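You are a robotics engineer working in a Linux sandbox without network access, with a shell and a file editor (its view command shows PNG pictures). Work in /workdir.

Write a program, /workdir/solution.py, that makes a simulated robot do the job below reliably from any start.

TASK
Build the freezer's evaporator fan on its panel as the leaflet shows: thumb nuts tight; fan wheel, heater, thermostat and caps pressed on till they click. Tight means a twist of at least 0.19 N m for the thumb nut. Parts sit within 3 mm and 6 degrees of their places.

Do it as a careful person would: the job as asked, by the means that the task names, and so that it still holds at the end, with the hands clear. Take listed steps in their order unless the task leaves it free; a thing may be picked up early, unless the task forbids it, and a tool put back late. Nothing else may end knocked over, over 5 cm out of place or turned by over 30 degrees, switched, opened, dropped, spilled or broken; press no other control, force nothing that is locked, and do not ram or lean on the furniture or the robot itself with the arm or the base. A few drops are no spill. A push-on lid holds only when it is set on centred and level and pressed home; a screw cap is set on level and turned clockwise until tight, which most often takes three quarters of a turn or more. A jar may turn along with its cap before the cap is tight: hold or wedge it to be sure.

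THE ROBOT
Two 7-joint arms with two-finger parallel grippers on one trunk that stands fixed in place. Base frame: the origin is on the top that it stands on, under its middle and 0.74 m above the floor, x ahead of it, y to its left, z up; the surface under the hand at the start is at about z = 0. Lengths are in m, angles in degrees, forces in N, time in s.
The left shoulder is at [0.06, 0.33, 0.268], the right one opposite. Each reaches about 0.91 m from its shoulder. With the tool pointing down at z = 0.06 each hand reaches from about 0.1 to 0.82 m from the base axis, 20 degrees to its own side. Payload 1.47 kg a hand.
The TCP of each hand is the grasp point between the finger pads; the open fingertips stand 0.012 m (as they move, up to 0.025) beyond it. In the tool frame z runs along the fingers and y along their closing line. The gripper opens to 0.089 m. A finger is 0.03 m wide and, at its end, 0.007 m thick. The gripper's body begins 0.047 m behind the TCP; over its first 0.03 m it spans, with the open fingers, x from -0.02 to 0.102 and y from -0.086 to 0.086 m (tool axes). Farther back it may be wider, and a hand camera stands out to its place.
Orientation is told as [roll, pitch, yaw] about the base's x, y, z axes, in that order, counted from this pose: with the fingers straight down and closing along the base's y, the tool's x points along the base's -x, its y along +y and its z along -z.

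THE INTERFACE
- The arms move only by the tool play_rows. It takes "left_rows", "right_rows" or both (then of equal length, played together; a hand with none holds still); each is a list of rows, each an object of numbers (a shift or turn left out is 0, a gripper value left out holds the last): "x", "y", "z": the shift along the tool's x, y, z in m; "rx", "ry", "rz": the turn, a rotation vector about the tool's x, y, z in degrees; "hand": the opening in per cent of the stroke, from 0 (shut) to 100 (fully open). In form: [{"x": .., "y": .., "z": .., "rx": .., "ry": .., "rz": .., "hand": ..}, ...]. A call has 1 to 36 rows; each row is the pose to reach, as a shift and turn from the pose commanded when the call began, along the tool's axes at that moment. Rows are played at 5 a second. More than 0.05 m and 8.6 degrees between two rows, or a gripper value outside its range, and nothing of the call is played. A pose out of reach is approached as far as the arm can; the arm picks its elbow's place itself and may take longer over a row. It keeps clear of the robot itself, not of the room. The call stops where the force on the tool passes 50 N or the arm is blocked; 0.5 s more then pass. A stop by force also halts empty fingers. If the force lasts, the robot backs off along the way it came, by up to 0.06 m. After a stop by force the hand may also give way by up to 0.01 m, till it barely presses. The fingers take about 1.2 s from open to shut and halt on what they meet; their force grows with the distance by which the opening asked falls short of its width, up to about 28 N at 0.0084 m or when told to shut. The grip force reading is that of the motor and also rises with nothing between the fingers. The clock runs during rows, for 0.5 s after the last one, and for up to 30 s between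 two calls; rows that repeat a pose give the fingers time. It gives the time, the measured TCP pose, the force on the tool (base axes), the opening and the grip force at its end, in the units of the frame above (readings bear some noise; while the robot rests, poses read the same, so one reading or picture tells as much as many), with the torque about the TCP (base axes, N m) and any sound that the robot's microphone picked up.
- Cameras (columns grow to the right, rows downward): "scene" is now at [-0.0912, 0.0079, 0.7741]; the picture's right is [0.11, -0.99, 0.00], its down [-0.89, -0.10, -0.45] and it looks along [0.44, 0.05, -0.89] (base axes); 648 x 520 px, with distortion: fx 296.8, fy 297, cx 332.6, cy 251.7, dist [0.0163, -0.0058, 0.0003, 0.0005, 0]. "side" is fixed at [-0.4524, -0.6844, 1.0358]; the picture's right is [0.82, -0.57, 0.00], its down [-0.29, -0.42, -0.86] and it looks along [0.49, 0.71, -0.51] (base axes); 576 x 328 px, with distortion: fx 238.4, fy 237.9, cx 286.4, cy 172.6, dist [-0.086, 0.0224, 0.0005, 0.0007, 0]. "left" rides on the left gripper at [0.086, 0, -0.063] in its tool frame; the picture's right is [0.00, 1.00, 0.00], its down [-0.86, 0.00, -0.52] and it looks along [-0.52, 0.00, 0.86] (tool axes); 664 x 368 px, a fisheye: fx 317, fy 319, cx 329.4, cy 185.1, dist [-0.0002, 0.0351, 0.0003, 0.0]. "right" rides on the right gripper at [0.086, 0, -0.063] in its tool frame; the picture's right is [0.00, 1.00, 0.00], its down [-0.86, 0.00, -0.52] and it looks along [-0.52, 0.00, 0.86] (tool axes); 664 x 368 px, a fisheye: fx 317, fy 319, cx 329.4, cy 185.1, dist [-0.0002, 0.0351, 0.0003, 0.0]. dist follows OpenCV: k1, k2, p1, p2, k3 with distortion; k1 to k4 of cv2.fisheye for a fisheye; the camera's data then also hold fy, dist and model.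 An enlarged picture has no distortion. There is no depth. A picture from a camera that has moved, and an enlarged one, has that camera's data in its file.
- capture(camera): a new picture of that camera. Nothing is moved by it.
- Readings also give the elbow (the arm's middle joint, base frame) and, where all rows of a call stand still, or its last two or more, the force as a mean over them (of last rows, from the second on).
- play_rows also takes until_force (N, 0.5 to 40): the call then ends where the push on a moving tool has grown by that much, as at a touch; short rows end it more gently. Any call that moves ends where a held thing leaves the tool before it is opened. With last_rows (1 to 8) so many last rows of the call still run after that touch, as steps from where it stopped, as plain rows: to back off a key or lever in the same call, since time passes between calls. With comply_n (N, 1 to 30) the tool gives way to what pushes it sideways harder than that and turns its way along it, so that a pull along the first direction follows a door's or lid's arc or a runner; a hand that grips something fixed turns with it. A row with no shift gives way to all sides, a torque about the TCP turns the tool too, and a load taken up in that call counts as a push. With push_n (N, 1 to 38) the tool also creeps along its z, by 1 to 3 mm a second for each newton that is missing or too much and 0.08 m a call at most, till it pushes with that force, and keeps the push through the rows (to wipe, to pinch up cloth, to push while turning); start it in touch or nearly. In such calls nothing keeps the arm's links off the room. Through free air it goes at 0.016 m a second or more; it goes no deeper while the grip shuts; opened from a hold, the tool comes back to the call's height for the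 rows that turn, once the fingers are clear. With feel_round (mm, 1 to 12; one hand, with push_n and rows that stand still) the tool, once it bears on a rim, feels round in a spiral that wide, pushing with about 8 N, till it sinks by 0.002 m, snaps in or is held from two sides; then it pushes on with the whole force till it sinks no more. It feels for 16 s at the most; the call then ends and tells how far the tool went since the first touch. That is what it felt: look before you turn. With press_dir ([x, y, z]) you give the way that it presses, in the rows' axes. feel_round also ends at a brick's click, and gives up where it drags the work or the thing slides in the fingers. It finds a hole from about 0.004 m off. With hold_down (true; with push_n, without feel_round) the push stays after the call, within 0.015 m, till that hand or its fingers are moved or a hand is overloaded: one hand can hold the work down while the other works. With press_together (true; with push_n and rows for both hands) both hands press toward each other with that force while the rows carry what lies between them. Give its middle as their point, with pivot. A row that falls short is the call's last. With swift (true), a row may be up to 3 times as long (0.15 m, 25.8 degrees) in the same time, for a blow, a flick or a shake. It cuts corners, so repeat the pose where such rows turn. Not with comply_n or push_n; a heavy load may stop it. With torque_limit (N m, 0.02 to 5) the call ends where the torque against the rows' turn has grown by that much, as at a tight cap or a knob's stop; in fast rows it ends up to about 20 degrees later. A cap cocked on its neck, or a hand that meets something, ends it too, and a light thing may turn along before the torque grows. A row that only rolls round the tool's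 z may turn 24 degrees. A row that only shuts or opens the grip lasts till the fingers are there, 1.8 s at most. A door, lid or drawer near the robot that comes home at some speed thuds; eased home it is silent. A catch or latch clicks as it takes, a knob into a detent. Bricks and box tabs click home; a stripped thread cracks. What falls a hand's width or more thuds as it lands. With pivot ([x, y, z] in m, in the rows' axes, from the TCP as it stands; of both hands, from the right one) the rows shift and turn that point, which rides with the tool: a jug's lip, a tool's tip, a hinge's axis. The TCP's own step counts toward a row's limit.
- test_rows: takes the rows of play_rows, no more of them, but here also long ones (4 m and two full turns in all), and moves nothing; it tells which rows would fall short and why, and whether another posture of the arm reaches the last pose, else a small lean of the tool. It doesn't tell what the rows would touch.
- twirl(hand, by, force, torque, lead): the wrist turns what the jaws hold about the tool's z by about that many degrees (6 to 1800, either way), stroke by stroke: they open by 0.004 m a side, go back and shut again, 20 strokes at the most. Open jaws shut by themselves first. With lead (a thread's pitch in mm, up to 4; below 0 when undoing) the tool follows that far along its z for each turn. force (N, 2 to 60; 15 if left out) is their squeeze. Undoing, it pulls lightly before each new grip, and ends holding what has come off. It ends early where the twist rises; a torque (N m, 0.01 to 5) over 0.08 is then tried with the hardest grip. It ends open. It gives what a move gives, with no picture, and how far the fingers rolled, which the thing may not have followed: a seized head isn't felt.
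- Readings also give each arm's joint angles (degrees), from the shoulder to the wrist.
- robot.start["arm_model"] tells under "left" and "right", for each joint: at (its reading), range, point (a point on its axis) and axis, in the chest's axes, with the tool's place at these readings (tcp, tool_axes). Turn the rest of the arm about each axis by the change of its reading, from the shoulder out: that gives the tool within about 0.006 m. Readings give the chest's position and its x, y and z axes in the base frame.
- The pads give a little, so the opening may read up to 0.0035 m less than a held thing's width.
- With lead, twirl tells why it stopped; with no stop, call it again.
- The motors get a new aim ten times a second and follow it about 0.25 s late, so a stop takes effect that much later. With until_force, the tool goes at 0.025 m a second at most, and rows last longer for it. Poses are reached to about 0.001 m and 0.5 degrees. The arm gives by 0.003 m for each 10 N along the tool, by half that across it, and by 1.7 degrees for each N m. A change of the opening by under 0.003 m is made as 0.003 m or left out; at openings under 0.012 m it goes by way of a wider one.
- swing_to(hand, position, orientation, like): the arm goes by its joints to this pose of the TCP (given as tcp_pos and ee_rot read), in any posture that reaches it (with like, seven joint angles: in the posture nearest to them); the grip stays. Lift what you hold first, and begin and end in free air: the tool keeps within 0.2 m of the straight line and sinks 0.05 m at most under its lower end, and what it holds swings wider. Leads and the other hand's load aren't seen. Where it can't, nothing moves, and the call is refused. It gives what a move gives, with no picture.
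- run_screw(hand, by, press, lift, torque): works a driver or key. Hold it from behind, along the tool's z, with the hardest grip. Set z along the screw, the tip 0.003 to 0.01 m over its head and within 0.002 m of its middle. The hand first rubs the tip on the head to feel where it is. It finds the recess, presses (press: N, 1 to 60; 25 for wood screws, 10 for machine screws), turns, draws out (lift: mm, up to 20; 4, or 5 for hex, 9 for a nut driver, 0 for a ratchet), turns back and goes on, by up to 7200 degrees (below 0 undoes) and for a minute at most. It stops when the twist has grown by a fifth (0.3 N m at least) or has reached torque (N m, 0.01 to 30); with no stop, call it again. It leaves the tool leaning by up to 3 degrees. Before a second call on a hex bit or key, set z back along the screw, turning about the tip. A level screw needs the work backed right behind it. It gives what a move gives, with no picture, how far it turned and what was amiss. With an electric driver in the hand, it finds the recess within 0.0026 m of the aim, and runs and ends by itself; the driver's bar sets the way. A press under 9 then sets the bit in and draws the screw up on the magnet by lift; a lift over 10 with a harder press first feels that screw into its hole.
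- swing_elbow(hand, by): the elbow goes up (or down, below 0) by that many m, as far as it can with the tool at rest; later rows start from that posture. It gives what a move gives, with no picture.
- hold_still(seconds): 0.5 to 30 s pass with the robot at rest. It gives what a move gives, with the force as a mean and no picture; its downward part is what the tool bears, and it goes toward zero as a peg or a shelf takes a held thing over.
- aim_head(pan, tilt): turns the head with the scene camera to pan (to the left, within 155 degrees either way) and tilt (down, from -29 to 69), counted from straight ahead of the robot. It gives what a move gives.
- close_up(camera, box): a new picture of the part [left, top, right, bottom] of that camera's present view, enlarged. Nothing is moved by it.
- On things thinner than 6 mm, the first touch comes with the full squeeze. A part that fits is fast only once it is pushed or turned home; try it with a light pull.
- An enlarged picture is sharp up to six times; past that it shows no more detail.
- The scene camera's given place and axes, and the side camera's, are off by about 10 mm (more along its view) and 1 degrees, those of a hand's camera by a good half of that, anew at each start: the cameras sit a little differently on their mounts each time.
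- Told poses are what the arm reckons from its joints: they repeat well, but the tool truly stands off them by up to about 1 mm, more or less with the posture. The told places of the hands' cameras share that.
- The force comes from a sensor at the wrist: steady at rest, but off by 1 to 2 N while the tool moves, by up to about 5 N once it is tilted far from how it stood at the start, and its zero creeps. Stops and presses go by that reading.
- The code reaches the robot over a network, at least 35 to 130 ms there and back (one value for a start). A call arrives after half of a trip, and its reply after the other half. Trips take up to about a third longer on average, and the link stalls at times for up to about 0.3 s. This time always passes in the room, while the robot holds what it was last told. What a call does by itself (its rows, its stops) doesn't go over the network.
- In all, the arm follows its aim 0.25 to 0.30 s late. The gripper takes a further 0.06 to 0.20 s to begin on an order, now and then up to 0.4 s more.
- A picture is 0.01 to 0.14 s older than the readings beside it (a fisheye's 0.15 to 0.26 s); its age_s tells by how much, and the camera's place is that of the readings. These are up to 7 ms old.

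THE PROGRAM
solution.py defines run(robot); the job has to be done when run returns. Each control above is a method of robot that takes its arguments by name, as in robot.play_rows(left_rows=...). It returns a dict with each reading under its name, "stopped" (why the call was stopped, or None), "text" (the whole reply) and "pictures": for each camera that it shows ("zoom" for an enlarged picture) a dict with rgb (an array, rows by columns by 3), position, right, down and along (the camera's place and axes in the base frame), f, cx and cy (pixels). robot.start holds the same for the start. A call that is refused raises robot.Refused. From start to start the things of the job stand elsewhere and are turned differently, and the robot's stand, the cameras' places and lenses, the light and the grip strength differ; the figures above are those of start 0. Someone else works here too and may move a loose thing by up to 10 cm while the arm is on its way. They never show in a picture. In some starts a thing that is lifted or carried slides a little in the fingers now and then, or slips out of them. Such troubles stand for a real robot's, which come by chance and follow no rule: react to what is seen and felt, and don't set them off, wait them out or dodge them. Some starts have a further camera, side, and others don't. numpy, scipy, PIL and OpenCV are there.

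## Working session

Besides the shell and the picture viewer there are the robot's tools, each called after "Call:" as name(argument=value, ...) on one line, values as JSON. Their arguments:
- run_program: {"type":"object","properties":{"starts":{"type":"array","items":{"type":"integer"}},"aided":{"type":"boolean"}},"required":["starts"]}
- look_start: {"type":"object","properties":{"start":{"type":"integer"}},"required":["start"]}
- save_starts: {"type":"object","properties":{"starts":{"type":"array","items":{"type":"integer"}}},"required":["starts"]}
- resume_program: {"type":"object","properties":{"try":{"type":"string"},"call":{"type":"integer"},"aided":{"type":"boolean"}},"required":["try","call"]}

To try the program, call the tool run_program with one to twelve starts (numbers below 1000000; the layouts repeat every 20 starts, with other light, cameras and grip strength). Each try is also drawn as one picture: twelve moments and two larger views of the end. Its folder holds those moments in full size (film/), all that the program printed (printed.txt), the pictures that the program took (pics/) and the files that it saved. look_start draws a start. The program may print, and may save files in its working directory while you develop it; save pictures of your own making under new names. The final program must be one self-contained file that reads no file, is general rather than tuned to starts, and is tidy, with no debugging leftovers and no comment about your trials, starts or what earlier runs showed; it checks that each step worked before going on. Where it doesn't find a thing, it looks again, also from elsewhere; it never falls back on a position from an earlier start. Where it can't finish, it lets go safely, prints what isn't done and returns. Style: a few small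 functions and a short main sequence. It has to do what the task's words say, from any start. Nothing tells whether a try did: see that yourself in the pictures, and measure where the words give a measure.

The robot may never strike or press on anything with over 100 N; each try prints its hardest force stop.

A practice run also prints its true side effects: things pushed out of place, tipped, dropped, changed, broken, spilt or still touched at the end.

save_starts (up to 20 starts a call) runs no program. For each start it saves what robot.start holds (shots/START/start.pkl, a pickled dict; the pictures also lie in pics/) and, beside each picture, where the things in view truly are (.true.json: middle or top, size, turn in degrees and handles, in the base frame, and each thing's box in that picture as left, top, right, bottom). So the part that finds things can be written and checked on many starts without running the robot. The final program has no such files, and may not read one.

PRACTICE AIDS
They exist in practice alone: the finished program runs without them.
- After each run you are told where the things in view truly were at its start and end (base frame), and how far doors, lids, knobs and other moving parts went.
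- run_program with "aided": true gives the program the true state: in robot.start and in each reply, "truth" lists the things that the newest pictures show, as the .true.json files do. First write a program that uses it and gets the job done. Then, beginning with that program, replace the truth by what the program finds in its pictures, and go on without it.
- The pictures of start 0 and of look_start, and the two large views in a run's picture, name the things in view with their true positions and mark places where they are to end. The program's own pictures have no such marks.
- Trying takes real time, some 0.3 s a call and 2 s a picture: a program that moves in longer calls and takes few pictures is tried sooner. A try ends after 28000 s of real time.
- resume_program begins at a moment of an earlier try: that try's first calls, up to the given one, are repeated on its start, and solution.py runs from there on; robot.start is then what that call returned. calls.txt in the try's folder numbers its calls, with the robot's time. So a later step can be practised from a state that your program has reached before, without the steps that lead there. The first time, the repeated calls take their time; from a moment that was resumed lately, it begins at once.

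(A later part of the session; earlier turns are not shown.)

```bash
cd /workdir; cat src/c_parts.py src/d_hand.py
```

```text
# ---------------------------------------------------------------- the panel and its parts

# The panel's frame lies under the fan's axis; its x points to the heater, its y to the motor's coil.
PILLARS = [(x, y) for x in (-64, 64) for y in (-64, 64)]
STUDS = [(-46, 0), (46, 0)]
SIDES = (-1, 1)
ABOVE = np.array([0, 0, 500.0])
PLATE = (-89, 199, -94.3, 94.3, 1.4, 11.4)


def panel_shape(with_outline):
    def strip(x, y0, y1, z0, z1):
        return [((x, y0, z0), (x, y0, z1)), ((x, y0, z1), (x, y1, z1)), ((x, y1, z1), (x, y1, z0))]

    guides = [line for s in SIDES for line in strip(30.9 * s, 31, 44.9, 12, 39.5)]
    clips = [line for a in SIDES for b in SIDES for line in strip(127 + 10.3 * a, 61.1 * b, 70.9 * b, 13.4, 31.9)]
    return Shape(
        cylinders=[(*p, 7.37, 12, 116, 5.93) for p in PILLARS] + [(*p, 3, 116, 142.8) for p in PILLARS]
        + [(*p, 3, 12, 86.9) for p in STUDS] + [(0, 0, 16, 12, 17.1), (171, 30, 14.5, 12, 19.8)],
        boxes=[(-26, 26, 30.1, 45.9, 12, 25.2), (119.2, 134.8, 76.2, 79.9, 12, 28.6),
               (119.2, 134.8, -79.9, -76.2, 12, 28.6)],
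        circles=[(0, 0, 12.55, 17.1), (171, 30, 10.3, 19.8)] + [(*p, 1.65, 145) for p in PILLARS]
        + [(*p, 1.95, 88.3) for p in STUDS],
        lines=guides + clips + Shape(boxes=[PLATE] * with_outline).lines,
        bulk=[(*PLATE[:5], 9), (25.5, 30.5, 31.5, 44.5, 11, 36), (-30.5, -25.5, 31.5, 44.5, 11, 36),
              (118, 136, 61.5, 71, 11, 25), (118, 136, -71, -61.5, 11, 25)])


def tube(radius, height, bore):
    return Shape([(0, 0, radius, 0, height)], circles=[(0, 0, bore, 0), (0, 0, bore, height)])


def nut_shape(faceted):
    if not faceted:
        return Shape([(0, 0, 6.9, 0, 3.9), (0, 0, 12.7, 4, 14)], circles=[(0, 0, 3.3, 0), (0, 0, 3.3, 14)])
    corners = [(12.93 * np.cos(a), 12.93 * np.sin(a)) for a in np.radians(range(0, 361, 30))]
    lines = [((*a, z), (*b, z)) for a, b in zip(corners, corners[1:]) for z in (4, 14)]
    return Shape([(0, 0, 6.9, 0, 3.9)], circles=[(0, 0, 3.3, 0), (0, 0, 3.3, 14)], lines=lines, bulk=[(0, 0, 12.6, 4, 14)])


def wheel_shape():
    outline = [(11.8, -25.7, 3), (35, -35.6, 3), (44, -35.9, 3)] + [(50, 32.8 * k, 10 + 7 * k) for k in np.linspace(-1, 1, 7)]
    outline += [(44, 35.9, 17), (35, 35.6, 17), (11.8, 25.7, 17)]
    blades = [[moved(upright(yaw=a + blade), (r, 0, z)) for r, a, z in outline] for blade in range(0, 360, 90)]
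    return Shape([(0, 0, 11.8, 16, 29)], lines=[line for b in blades for line in zip(b, b[1:])], bulk=[(0, 0, 49, 0, 2.5)])


def guard_shape():
    return Shape([(0, 0, 15.1, 0, 16)] + [(*p, 8, 0, 4) for p in PILLARS], circles=[(*p, 3.7, 4) for p in PILLARS],
                 hoops=HOOPS.hoops, rods=[((0.19 * x, 0.19 * y, 2), (0.9 * x, 0.9 * y, 2), 2.2) for x, y in PILLARS])


HOOPS = Shape([(0, 0, 15.1, 0, 16)], hoops=[(r, 4.5, 1.25) for r in (29.4, 43.4, 57.4)])
PANEL, PANEL_DETAILS = panel_shape(True), panel_shape(False)


@dataclass(eq=False)
class Part:
    name: str
    shape: Shape
    colour: str
    patch: tuple          # radius and height of a circle on its top that has this colour
    size: float           # the radius that takes it all in
    width: float          # between the fingers
    tips: float           # the height to which the fingertips go
    period: int = 0       # the turn after which it looks the same; 0 if round
    turns: tuple = tuple(range(0, 360, 15))   # the turns against it with which the tool can hold it
    shifts: tuple = (0, -5, 5, -10, 10)   # how far off the fingers' middle it may be held, the best first
    lean: float = 0       # how the tool leans to take it
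    centre: float = 0     # how far along its x the fingers' middle goes
    rest: float = 0       # how high its origin is over the surface that it waits on
    share: float = 0.62   # how much of its outline a picture of it shows at the least
    deck: float = 0       # how high over its origin a small part may come to rest on it
    tilt: float = 0       # by how much it is tipped over
    rubber: bool = False
    large: bool = False


SPACER = Part("spacer", tube(7, 56, 3.5), "white", (5.3, 56), 7, 14, 32)
BUSH = Part("bush", tube(12, 14, 4.85), "black", (8.5, 14), 12, 24, 6, rubber=True)
NUT = Part("thumb nut", nut_shape(True), "gold", (8, 14), 13, 25.5, 3)
GROMMET = Part("grommet", tube(8, 12, 3.5), "red", (5.8, 12), 8, 16, 2, rubber=True)
CAP = Part("cap", Shape([(0, 0, 7.5, 0, 16), (0, 0, 7.4, 16, 19, 4.5)], circles=[(0, 0, 3.4, 0)]), "white", (2.5, 19), 7.5, 15, 3)
THERMOSTAT = Part("thermostat", Shape([(0, 0, 9.95, 0, 7.5), (0, 0, 11.4, 7.5, 19.5)]), "orange", (6, 20), 11.5, 23, 9.5)
WHEEL = Part("fan wheel", wheel_shape(), "white", (6, 30), 50, 23.6, 19, 90, deck=10, large=True)
GUARD = Part("guard", guard_shape(), "black", (8, 16), 99, 30, 7, 90, deck=5.5, large=True)
STRAP = Part("strap", Shape(boxes=[(-57.85, 57.85, -11.9, 11.9, -0.4, 9)], circles=[(0, 0, 4.4, 9)] + [(*p, 3.65, 9) for p in STUDS]),
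             "blue", (8, 9), 59, 24, 2, 180, (0, 180), deck=9, large=True)
HEATER = Part("heater", Turned(Shape([(0, 0, 6.1, -58, 58), (0, 0, 6.9, 58, 74.7), (0, 0, 6.9, -74.7, -58)]), pose(turn=(90, 0, 0))),
              "tan", (2.5, 5.5), 75, 12, -5, 180, (90, 270), rest=7, large=True)
MOTOR = Part("motor", Shape([(0, 0, 16, 33, 37, 12), (0, 0, 4.5, 37, 46), (0, 0, 2.45, 47, 89.5)],
                            [(-24, 24, -22, 24.3, 13.5, 32.8), (17, 23.9, 24.3, 45.8, 13.3, 32.7), (-23.9, -17, 24.3, 45.8, 13.3, 32.7),
                             (15, 17, 24.5, 50, 9.2, 36.8), (-17, -15, 24.5, 50, 9.2, 36.8)],
                            bulk=[(-15, 15, 26, 47, 11, 35), (0, 0, 12, 9, 13), (0, 0, 4.5, 0, 9)]),
             "any", (8, 37), 55, 4.9, 54, 360, (0, 180), rest=3, deck=33, large=True)
REVERSIBLE = (SPACER, BUSH, GROMMET)
HOLDERS = {SPACER: Shape([(0, 0, 2.5, 0, 27)]), MOTOR: Shape([(0, 0, 19, -3, 9)], [(-15, 15, 31, 45, -3, 11)])}


def tipped(part, tilt):
    """What a small part is like when it is tipped by so much, with its foot toward x."""
    length, reversible = part.patch[1], part in REVERSIBLE
    shape, middle = (nut_shape(tilt == 180), 9) if part is NUT else (part.shape, length / 2)
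    T = pose(turn=(0, -tilt, 0)) @ upright(z=-middle)
    z = -moved(T, shape.edges(ABOVE, 1)[0])[:, 2].min()
    leaning = replace(part, shape=Turned(shape, raised(T, z)), tilt=tilt, patch=(0.3 * part.width, z), tips=max(z - 7, 2),
                      size=max(length, part.width) / 2, period=360, turns=(0, 180), colour="dark" if part is BUSH else part.colour)
    if tilt == 90:
        shifts, lean = ((0, -7, -14), -30) if part is SPACER else ((4,), -20)
        return replace(leaning, patch=(3, part.width), tips=1.2, shifts=shifts, lean=lean, share=0.45,
                       period=180 if reversible else 360, turns=(0, 180) if reversible else (0,))
    if tilt == 180:
        return replace(leaning, patch=(0.45 * part.width, z), tips=2, shifts=(4,), lean=-30, period=0, turns=part.turns)
    return leaning


def toppled(part):
    """The ways in which a part may lie after a fall, other than on its foot."""
    return [] if part.large else [tipped(part, tilt) for tilt in range(30, 91 if part in REVERSIBLE else 181, 30)]


COLOURS = {
    "any": lambda r, g, b: True,
    "white": lambda r, g, b: min(r, g, b) > 0.72 * max(r, g, b) and g > 70,
    "black": lambda r, g, b: min(r, g, b) > 0.6 * max(r, g, b) - 8,
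    "dark": lambda r, g, b: 0.6 * max(r, g, b) - 8 < min(r, g, b) < 85,
    "gold": lambda r, g, b: b < 0.75 * g and 0.7 * g < r < 1.5 * g,
    "red": lambda r, g, b: r > 1.4 * max(g, b),
    "orange": lambda r, g, b: r > 1.1 * g > 1.2 * b,
    "blue": lambda r, g, b: b > 1.25 * r and b > 1.1 * g,
    "tan": lambda r, g, b: r > 0.95 * b,
}

# The leaflet's steps: a part, its seat on the panel, the height at which it has to be lined up with it,
# what makes it fast, and the height of the motor's shaft if it has to get over that first.
Step = namedtuple("Step", "part seat entry hold shaft", defaults=["nothing", 0])
STEPS = [
    *[Step(SPACER, upright(*p, 12), 88.3) for p in STUDS],
    Step(BUSH, upright(0, 0, 12), 17, "ring"),
    Step(MOTOR, upright(0, 0, 17), 26),
    Step(BUSH, upright(0, 0, 54), 63, shaft=108),
    Step(STRAP, upright(0, 0, 68), 88.3, shaft=108),
    *[Step(NUT, upright(*p, 77), 88.3, "thread") for p in STUDS],
    Step(WHEEL, upright(0, 0, 93), 108, "click"),
    Step(THERMOSTAT, upright(171, 30, 13), 21, "click"),
    Step(HEATER, upright(127, 0, 27.5), 38, "click"),
    *[Step(GROMMET, upright(*p, 116), 145) for p in PILLARS],
    Step(GUARD, upright(0, 0, 129.3), 145),
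    *[Step(CAP, upright(*p, 133.1), 145, "click") for p in PILLARS],
]


# ---------------------------------------------------------------- the arms

CARRY = 245   # the TCP's height when it travels
OPENING, RELEASE = 9, 6   # how much wider than a part the jaws stand to take it, and to let it go
DOWN = np.diag([-1.0, 1, -1, 1])   # the tool's axes with the fingers straight down
MOUNT = np.array([[0, -0.8562, -0.5166, 86], [1, 0, 0, 0], [0, -0.5166, 0.8562, -64], [0, 0, 0, 1]])
LINKS = [(0, 0, 0), (0, 0, 293), (52.5, 0, 0), (-77.4, 0, 342.5), (0, 0, 0), (-76, 0, 97), (0, 0, 149.8)]
WRIST_STAGES = [(0, 40), (50, 20), (100, 17), (145, 10), (160, -30)]
JOINT_RANGE = np.array([[-168, 168], [-109, 111], [-168, 168], [4, 176], [-168, 168], [-88, 171], [-168, 168]])


def finger_length(gap):
    """How far the fingertips stand beyond the TCP."""
    return np.sqrt(55 ** 2 - (gap / 2 - 9) ** 2) - 30


def gripper(gap):
    """The gripper's bulk in the tool frame."""
    g, tip = gap / 2, finger_length(gap)
    finger = [(-15, 15, g, g + thick, tip - upper, tip - lower)
              for lower, upper, thick in ((0, 10, 9), (10, 28, 15), (28, 44, 22), (44, 56, 29), (56, 100, max(41, 55 - g)))]
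    other = [(x0, x1, -y1, -y0, z0, z1) for x0, x1, y0, y1, z0, z1 in finger]
    body = [(-22, 22, -48, 48, -75, -48), (-50, 38, -45, 45, -125, -75), (38, 70, -12, 12, -100, -70), (70, 102, -14, 14, -85, -48)]
    return finger + other + body


def tool_pose(side, joints):
    T = pose((60, 330 * side, 268))
    for k, (angle, link) in enumerate(zip(joints, LINKS)):
        T = T @ pose(turn=(0, angle, 0) if k % 2 else (0, 0, -side * angle)) @ pose(link)
    return T @ upright(yaw=180)


def postures(side, T, flipped):
    """Joint angles that give the tool pose T, with the wrist on the shoulder's side of the tool or, flipped, beyond it."""
    def about_y(a):
        return pose(turn=(0, np.degrees(a), 0))[:3, :3]

    upper, fore = np.array([52.5, 0, 293]), np.array([-77.4, 0, 342.5])
    shoulder, axis = np.array([60, 330 * side, 268]), T[:3, 2]
    outward = (T[:3, 3] - shoulder) * (1, 1, 0)
    if flipped and np.linalg.norm(outward) > 300:
        return []
    outward = unit(outward - axis * (outward @ axis))
    offset = -0.866 * outward + 0.5 * side * np.cross(outward, axis) if flipped else outward
    span = T[:3, 3] - 246.8 * axis - 76 * offset - shoulder
    bend = (span @ span - upper @ upper - fore @ fore) / (2 * np.linalg.norm(upper) * np.linalg.norm(fore))
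    q4 = np.arccos(np.clip(bend, -1, 1)) + np.arctan2(upper[0], upper[2]) - np.arctan2(fore[0], fore[2])
    local = about_y(-q4) @ upper + fore
    cosine = local[2] / np.hypot(span @ axis, span @ offset)
    if max(abs(bend), abs(cosine)) >= 1:
        return []
    found, R6 = [], np.c_[-offset, np.cross(offset, axis), axis]
    for elbow in SIDES:
        a = np.arctan2(span @ offset, span @ axis) + elbow * np.arccos(cosine)
        forearm = np.cos(a) * axis + np.sin(a) * offset
        normal = (span - local[2] * forearm) / local[0]
        R4 = np.c_[normal, np.cross(forearm, normal), forearm]
        R3, M, N = R4 @ about_y(-q4), R4.T @ R6, R6.T @ T[:3, :3]
        for s in SIDES:
            q = np.degrees([np.arctan2(s * R3[1, 2], s * R3[0, 2]), s * np.arccos(np.clip(R3[2, 2], -1, 1)),
                            np.arctan2(s * R3[2, 1], -s * R3[2, 0]), q4, np.arctan2(-M[0, 1], M[1, 1]),
                            np.arctan2(-M[2, 0], M[2, 2]), np.arctan2(-N[1, 0], -N[0, 0])])
            q[::2] *= -side
            if np.all(q > JOINT_RANGE[:, 0]) and np.all(q < JOINT_RANGE[:, 1]):
                found.append(q)
    return sorted(found, key=lambda q: abs(q[2]))


class Hand:
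    """One arm with its gripper and camera."""

    def __init__(self, robot, name):
        self.robot, self.name, self.side = robot, name, 1 if name == "left" else -1
        self.reply, self.mount = robot.start, MOUNT
        self.aim, self.parked = self.pose, False   # the pose that was last commanded
        self.part = self.held = None   # what it holds, and that part's pose in the tool frame
        self.gauged, self.clicked = None, False   # the part's fit when it was gripped, and whether it has clicked since

    def call(self, control, **arguments):
        """Runs a control; returns why it was stopped, or None."""
        self.reply = self.listen(getattr(self.robot, control)(**arguments))
        if self.part and self.gap < self.part.width / 2:
            self.aim = self.pose
            self.release()   # the fingers may have shut on a stud
            raise Setback("the part slipped out of the fingers")
        return self.reply["stopped"] or ("out of reach" if "out of reach" in self.reply["text"] else None)

    def listen(self, reply):
        self.clicked |= "snap" in reply["text"] or "click" in reply["text"]
        return reply

    def read(self, key):
        return np.array(self.reply[f"{self.name}_{key}"])

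    @property
    def pose(self):
        turn = Rotation.from_euler("xyz", self.read("ee_rot"), degrees=True)
        return pose(1000 * self.read("tcp_pos"), turn.as_rotvec(degrees=True)) @ DOWN

    @property
    def gap(self):
        return 1000 * float(self.read("finger_gap"))

    @property
    def flipped(self):
        return abs(self.read("joint angles")[4]) > 100

    def reach(self, T):
        """How far a pose is from this arm's shoulder, seen from above."""
        return np.hypot(T[0, 3] - 60, T[1, 3] - 330 * self.side)

    def rows(self, goal, step=40.0):
        way = as_vector(inverse(self.aim) @ goal)
        n = min(35, int(max(np.linalg.norm(way[:3]) / step, np.linalg.norm(way[3:5]) / 6, abs(way[5]) / 6)) + 1)
        way[:3] /= 1000
        rows = [dict(zip(("x", "y", "z", "rx", "ry", "rz"), (way * min(k, n) / n).tolist())) for k in range(1, n + 2)]
        return {f"{self.name}_rows": rows}

    def move(self, goal, step=40.0, **options):
        stopped = self.call("play_rows", **self.rows(goal, step), **options)
        self.aim = self.pose if stopped or "push_n" in options else goal
        if self.part and self.part.rubber and "left the tool" in (stopped or ""):   # a light grip is often taken for none
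            return self.move(goal, step, **options)
        return stopped

    def lift(self, by, step=40.0, **options):
        return self.move(raised(self.aim, by), step, **options)

    def work(self, control, **arguments):
        """Runs a control that moves the tool by itself; returns why it was stopped, or None."""
        stopped = self.call(control, **arguments)
        self.aim = self.pose
        return stopped

    def can_move(self, goal):
        return "short" not in self.robot.test_rows(**self.rows(goal))["text"]

    def open(self, gap):
        for _ in range(3):
            if not self.call("play_rows", **{f"{self.name}_rows": [{"hand": min(100.0, gap / 0.889)}]}):
                return
            self.aim = self.pose

    def grip(self, part):
        """Shuts the fingers on a part. Rubber is held lightly, so that its hole stays open."""
        self.open(part.width - 2.5 if part.rubber else 0)

    def release(self):
        part, self.part = self.part, None
        self.open(part.width + RELEASE)

    def swing_to(self, goal, joints):
        turn = Rotation.from_matrix((goal @ DOWN)[:3, :3]).as_euler("xyz", degrees=True)
        try:
            self.call("swing_to", hand=self.name, position=(goal[:3, 3] / 1000).tolist(), orientation=turn.tolist(),
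                      like=[float(q) for q in joints])
        except self.robot.Refused:
            return False
        self.aim, self.parked = goal if apart(self.pose, goal) < 2 else self.pose, False
        return apart(self.pose, goal) < 5

    def change_sides(self):
        """Takes the wrist to the tool's other side, with the arm drawn in and the hand raised."""
        for roll, pitch in WRIST_STAGES[::-1 if self.flipped else 1]:
            joints = (0, -60, 0, 150, roll, pitch, 0)
            self.swing_to(tool_pose(self.side, joints), joints)

    def swing(self, goal, flipped=False):
        """Goes to a pose through free air; tells whether it got there."""
        options = postures(self.side, goal, flipped)
        if options and flipped != self.flipped:
            self.change_sides()
        if not options or flipped != self.flipped:
            return False
        return self.swing_to(goal, options[0]) or self.can_move(goal) and not self.move(goal)

    def look(self, middle=None, size=None):
        """An enlarged picture of so many mm round a point, or of as much as one takes in."""
        time.sleep(0.2)
        camera, centre, half = self.pose @ self.mount, np.array([329.4, 185.1]), 184
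        if middle is not None:
            p = moved(inverse(camera), middle)
            centre = centre + 318 * np.arctan2(np.hypot(*p[:2]), p[2]) * unit(p[:2])
            half = np.clip(318 * np.arctan(size / 2 / np.linalg.norm(p)), 50, 184)
        centre = np.clip(centre, half, np.array([664, 368]) - half)
        box = [int(v) for v in np.r_[centre - half, centre + half]]
        picture = self.listen(self.robot.close_up(camera=self.name, box=box))["pictures"]["zoom"]
        gap = max(self.gap, self.part.width) if self.part else self.gap
        return View(picture, camera, [(Shape(bulk=gripper(gap)[:10]), self.pose)])
```

```bash
cd /workdir; cat src/e_bench.py
```

```text
# ---------------------------------------------------------------- finding things

TRAY, RIM = 4, 14   # the heights of the trays' floors and rims
TILES = np.array([(x, y) for x in range(10, 700, 90) for y in range(-630, 700, 90)])
LOOKOUTS = [(330, 330, 90), (330, -230, 270), (330, 460, 90), (330, -110, 270), (330, 200, 90), (330, -360, 270),
            (420, 330, 180), (420, -260, 180), (300, 420, 270), (300, -330, 90), (330, 60, 90), (330, 60, 270),
            (250, 60, 180), (450, 430, 20), (450, -380, 340), (250, 520, 180), (250, -480, 180)]


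@dataclass(eq=False)
class Thing:
    part: Part
    pose: np.ndarray
    urgent: bool = False   # it sits askew on its seat
    phantom: bool = False   # a closer look did not show it
    heading: tuple = (0, 0, 0)   # the tool's x axis when the hand came for it


class Bench:
    """What is known of the work."""

    def __init__(self):
        self.panel, self.done = None, []   # the panel's pose and the steps that are done
        self.loose, self.taken = [], []   # things that wait, and things as they lay before they were taken
        self.failed = []   # things as they were thought to lie when a go with them failed
        self.upset = set()   # the names of the parts that may have fallen
        self.trays = {}   # for each side: half the tray's length and width, and its pose
        self.bumps = []   # openings and tool poses at which the fingers were blocked

    def mounted(self):
        return [(step.part.shape, self.panel @ step.seat) for step in self.done]

    def solids(self, but=None):
        loose = [(thing.part.shape, thing.pose) for thing in self.loose if thing is not but]
        return [(PANEL, self.panel)] + self.mounted() + loose

    def known(self, part):
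        return [thing for thing in self.loose if thing.part.name == part.name]

    def holders(self):
        return [(HOLDERS[thing.part], thing.pose) for thing in self.taken if thing.part in HOLDERS]

    def failures(self, thing):
        return [other for other in self.failed if other.part.name == thing.part.name and apart(other.pose, thing.pose) < thing.part.size]

    def in_tray(self, T):
        return any((np.abs(inverse(tray) @ T)[:2, 3] < (a, b)).all() for a, b, tray in self.trays.values())

    def floor(self, T):
        """The height of the table, the tray or the plate under a pose."""
        x, y = (inverse(self.panel) @ T)[:2, 3]
        return PLATE[5] if PLATE[0] < x < PLATE[1] and PLATE[2] < y < PLATE[3] else TRAY * self.in_tray(T)

    def may_lean(self, part):
        """Whether such a part may have come to rest on something else."""
        return part.size > 20 and part.name in self.upset

    def has_room(self, thing):
        """Whether a thing can be where it seems to be. A large part that fell may lie in among the others."""
        points = thing.part.shape.edges(ABOVE, 4)[0]
        points = moved(thing.pose, np.vstack([points] + [points * (0.5, 0.5, 0) + (0, 0, z) for z in (2, 4, 8)]))
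        solids, depth = (self.solids() + self.holders(), 3) if thing.part.tilt else (self.solids(), 1.2)
        return thing.part.large and thing.part.name in self.upset or distances(points, solids).min() > -depth

    def missing(self):
        """The kinds of parts of which fewer are known than are still needed."""
        needed = [step.part for step in STEPS[len(self.done):]]
        return [part for part in dict.fromkeys(needed) if len(self.known(part)) < needed.count(part)]


def level(T):
    return upright(*T[:2, 3], 0, yaw_of(T))


def fit_panel(view, bench, start, rough, others=(), least=80):
    """The panel's pose in a picture, or None if it isn't near start."""
    def others_at(T):
        return [(step.part.shape, T @ step.seat) for step in bench.done] + list(others)

    if rough:
        start = fit([view], PANEL, level(start), (8, 8, rough, 0.5, 0.5, 3), 6, others_at(start)).pose
    found = fit([view], PANEL_DETAILS, start, (1.5, 1.5, 1, 0.25, 0.25, 0.5), 1.5, others_at(start), raised(start, 80))
    return found.pose if found.share > 0.45 and found.count > least else None


def search_panel(view, bench, middle, radius, others=()):
    mounted = [(step.part.shape, step.seat) for step in bench.done]
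    for _, start in search(view, PANEL, np.eye(4), middle, radius, range(0, 360, 3), 4, mounted):
        found = fit_panel(view, bench, start, 4, others)
        if found is not None:
            return found


def hover(hand, x, y, z=CARRY, prefer=180):
    """Brings the hand over a place, with its camera turned about the way that is preferred."""
    yaws = sorted(range(0, 360, 15), key=lambda yaw: abs(wrapped(yaw - prefer)))
    return any(hand.swing(upright(x, y, z, yaw) @ DOWN) for yaw in yaws)


def find_panel(hand, bench):
    for x, y, yaw in ((310, 70, 90), (310, 70, 270), (310, 170, 180), (310, -30, 180), (400, 70, 90), (240, 70, 270)):
        if hover(hand, x, y, 320, yaw):
            found = search_panel(hand.look(), bench, (x, y), 220)
            if found is not None:
                bench.panel = found
                return
    raise Trouble("the panel was not found")


def solve_mount(seen, panel):
    """The camera's mount and the panel's pose that best explain pairs of a tool pose and the panel's pose to the camera."""
    def solution(v):
        return pose(v[:3], v[3:6]) @ MOUNT, level(panel) @ pose((*v[6:8], 0), v[8:])

    def errors(v):
        mount, place = solution(v)
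        wrong = [as_vector(inverse(place @ upright(z=80)) @ tool @ mount @ T @ upright(z=80)) for tool, T in seen]
        return np.r_[(np.array(wrong) / (0.2, 0.2, 0.3, 0.08, 0.08, 0.08)).ravel(), v[:6] / (5, 5, 5, 0.6, 0.6, 0.6)]

    return solution(least_squares(errors, np.zeros(11), loss="soft_l1").x)


def calibrate(hand, bench):
    """Finds how the camera sits on the hand, from pictures of the panel while the wrist turns."""
    x, y = bench.panel[:2, 3]
    outward, shots = np.degrees(np.arctan2(y - 330 * hand.side, x - 60)), []
    for turn in (45, 135, 225, 315):
        goal = upright(x, y, CARRY, outward + turn) @ DOWN
        hand.move(goal) if shots else hand.swing(goal)
        shots.append((hand.pose, hand.look()))
    for _ in range(4):
        seen = []
        for tool, view in shots:
            view.camera = tool @ hand.mount
            found = fit_panel(view, bench, bench.panel, 4)
            found = search_panel(view, bench, (x, y), 130) if found is None else found
            if found is not None:
                seen.append((tool, inverse(view.camera) @ found))
        if len(seen) < 2:
            raise Trouble("the panel could not be measured")
        hand.mount, bench.panel = solve_mount(seen, bench.panel)


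def has_colour(view, part, T, known=False):
    """Whether a part's top has its colour. Glare bleaches it: that passes for a thing that is known to be there."""
    radius, height = part.patch
    a = np.arctan2(*(inverse(T) @ view.camera)[1::-1, 3]) + np.linspace(-1, 1, 12) * (1.5 if part.tilt else 2.9)
    colour = view.colour(moved(T, np.c_[radius * np.cos(a), radius * np.sin(a), 0 * a + height]))
    tinged = part.colour in ("gold", "orange") and not part.tilt and colour[2] < 0.93 * colour[0]
    return COLOURS[part.colour](*colour) or colour.max() > 240 and (known or tinged)


def share_in_sight(view, part, T, others):
    """How much of a part's outline the picture would show."""
    eye = moved(inverse(T), view.camera[:3, 3])
    points = part.shape.edges(eye, 3)[0]
    return view.shows(moved(T, points[~part.shape.hides(points, eye, -0.2)]), others).mean()


def fit_part(views, part, starts, slack, reach, others, frame=None, give=0.01):
    """The best fit of a part from any of these starts; slack leaves out the turn about its axis."""
    spins, turn = ((0, 10, -10), 13) if part is NUT else ((0,), 170 / part.size if part.period else 0.01)
    found = max((fit(views, part.shape, start @ upright(yaw=spin), (*slack, turn), reach, others, frame, give)
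                 for start in starts for spin in spins), key=merit)
    spun = 0 if part.period else yaw_of(inverse(starts[0]) @ found.pose)
    return found._replace(pose=found.pose @ upright(yaw=-spun))


def fit_loose(view, bench, thing, doubt=-0.07):
    """The fit of a loose thing near its pose, or None if the picture doesn't show it there."""
    part, others = thing.part, bench.solids(but=thing)
    flat = [raised(level(thing.pose), TRAY + part.rest)] * bench.may_lean(part)
    found = fit_part([view], part, [thing.pose] + flat, (3, 3, 1.5, 0.1, 0.1), 3, others)
    for reach in (3, 5, 2) if bench.may_lean(part) else ():
        freer = fit_part([view], part, [found.pose], (6, 6, 8, 8, 8), reach, others)
        found = freer if freer.share > found.share + 0.04 and freer.pose[2, 3] > -2 else found
    sunk = part is NUT and found.pose[2, 3] < bench.floor(found.pose) - 3   # as one on its head seems to be
    if found.share > part.share + doubt and found.count > 15 and not sunk and has_colour(view, part, found.pose, thing in bench.loose):
        return found


def find_trays(view, bench):
    """Notes where a teal tray is, if the picture shows more of it than is known."""
    r, g, b = cv2.GaussianBlur(view.rgb, (0, 0), 1.2).transpose(2, 0, 1)
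    teal = (np.minimum(g, b) > 1.35 * r + 3) & (b < 1.35 * g) & (g < 1.35 * b)
    teal = cv2.morphologyEx(teal.astype(np.uint8), cv2.MORPH_OPEN, np.ones((5, 5), np.uint8))
    for outline in cv2.findContours(teal, cv2.RETR_EXTERNAL, cv2.CHAIN_APPROX_SIMPLE)[0]:
        (x, y), (length, width), yaw = cv2.minAreaRect(view.on_level(outline[:, 0], RIM)[:, :2].astype(np.float32))
        a, b, _ = bench.trays.get(y > 0, (80, 80, None))
        if 4.2 * a * b < length * width and max(length, width) < 340:
            bench.trays[y > 0] = (length / 2, width / 2, upright(x, y, 0, yaw))


def leaning_by(tilts):
    """Poses that lean by these angles, to all sides."""
    return [pose(turn=(tilt * np.cos(a), tilt * np.sin(a), 0))
            for tilt in tilts for a in np.radians(np.arange(0, 360, 720 / max(tilt, 2)))]


def guesses(view, bench, part, tiles):
    """Rough poses in which a picture may show a part round these places or, after a fall, on the panel."""
    def best(stances, middles, radius, shape=part.shape):
        yaws = np.arange(0, shape is part.shape and part.period or 1, 110 * cell / part.size)
        found = [(score, T) for stance in stances for middle in middles
                 for score, T in search(view, shape, stance, middle, radius, yaws, cell, most=30 if part.tilt else 4)
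                 if score > 0.3 and (not part.tilt or has_colour(view, part, T))]
        return [T for _, T in sorted(found, key=lambda guess: -guess[0])[:12]]

    def grounded(T):
        sight = T[:3, 3] - view.camera[:3, 3]
        return pose(sight * (bench.floor(T) - TRAY) / sight[2]) @ T

    cell, standing, axis = 3 if part.large else 1.5, upright(z=TRAY + part.rest), bench.panel[:2, 3]
    poses = best([standing], tiles, 46)
    if part.name not in bench.upset:
        return poses
    decks = [upright(z=step.seat[2, 3] + step.part.deck) for step in bench.done if step.part.deck]
    poses = [grounded(T) for T in poses] + best(decks[-2:], [axis], 65)[:4]
    if part.tilt:
        poses = [T @ upright(yaw=turn) for T in poses for turn in range(0, part.period or 1, 90)]
    if part is MOTOR and poses:
        poses += best([standing @ lean for lean in leaning_by((12, 24, 36))], [poses[0][:2, 3]], 40)
    if part is GUARD and not any(fit_loose(view, bench, Thing(part, T)) for T in poses[:2]):
        hanging = [raised(lean, z) for z in range(20, 165, 12) for lean in leaning_by((0, 14, 26, 36, 45, 54))]
        poses += [T @ upright(yaw=turn) for T in best(hanging, [axis], 160, HOOPS)[:3] for turn in range(0, 90, 10)]
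    return poses


def sightings(view, bench, part, tiles):
    """Where a picture shows a part round these places: pairs of a score and a thing."""
    for start in guesses(view, bench, part, tiles):
        thing = Thing(part, start)
        doubt = 0.04 * sum(other.phantom for other in bench.failures(thing))
        astray = part.tilt and part.colour in ("white", "dark") and not bench.in_tray(start)
        if astray or start[2, 3] > 30 and not part.large:   # much else looks like it there
            doubt += 0.78 - part.share
        found = bench.has_room(thing) and fit_loose(view, bench, thing, doubt)
        if found and share_in_sight(view, part, found.pose, bench.solids()) > 0.6:
            yield merit(found) - doubt * found.count, Thing(part, found.pose)


def candidates(view, bench, name, tiles):
    """The sightings of a kind of part, in any way that it may lie, the best first."""
    part = next(step.part for step in STEPS if step.part.name == name)
    stances = [part] + toppled(part) * (name in bench.upset)
    return sorted((pair for stance in stances for pair in sightings(view, bench, stance, tiles)), key=lambda pair: -pair[0])


def survey(hand, bench):
    """Brings the list of loose parts up to date with what the hand's camera sees."""
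    view, middle = hand.look(), hand.pose[:2, 3]
    find_trays(view, bench)
    for thing in list(bench.loose):
        near = np.hypot(*(thing.pose[:2, 3] - middle)) < 150
        if near and share_in_sight(view, thing.part, thing.pose, bench.solids(but=thing)) > 0.6:
            found = fit_loose(view, bench, thing)
            if found:
                thing.pose = found.pose
            else:
                bench.loose.remove(thing)
    pixels = view.project(np.c_[TILES, np.zeros(len(TILES))])[0] / view.rgb.shape[1::-1]
    tiles = TILES[(np.abs(pixels - 0.5) < 0.6).all(1) & (np.hypot(*(TILES - middle).T) < 230)]
    for part in sorted(bench.missing(), key=lambda part: -part.size):
        for _, thing in candidates(view, bench, part.name, tiles):
            if part in bench.missing() and bench.has_room(thing):
                bench.loose.append(thing)
```

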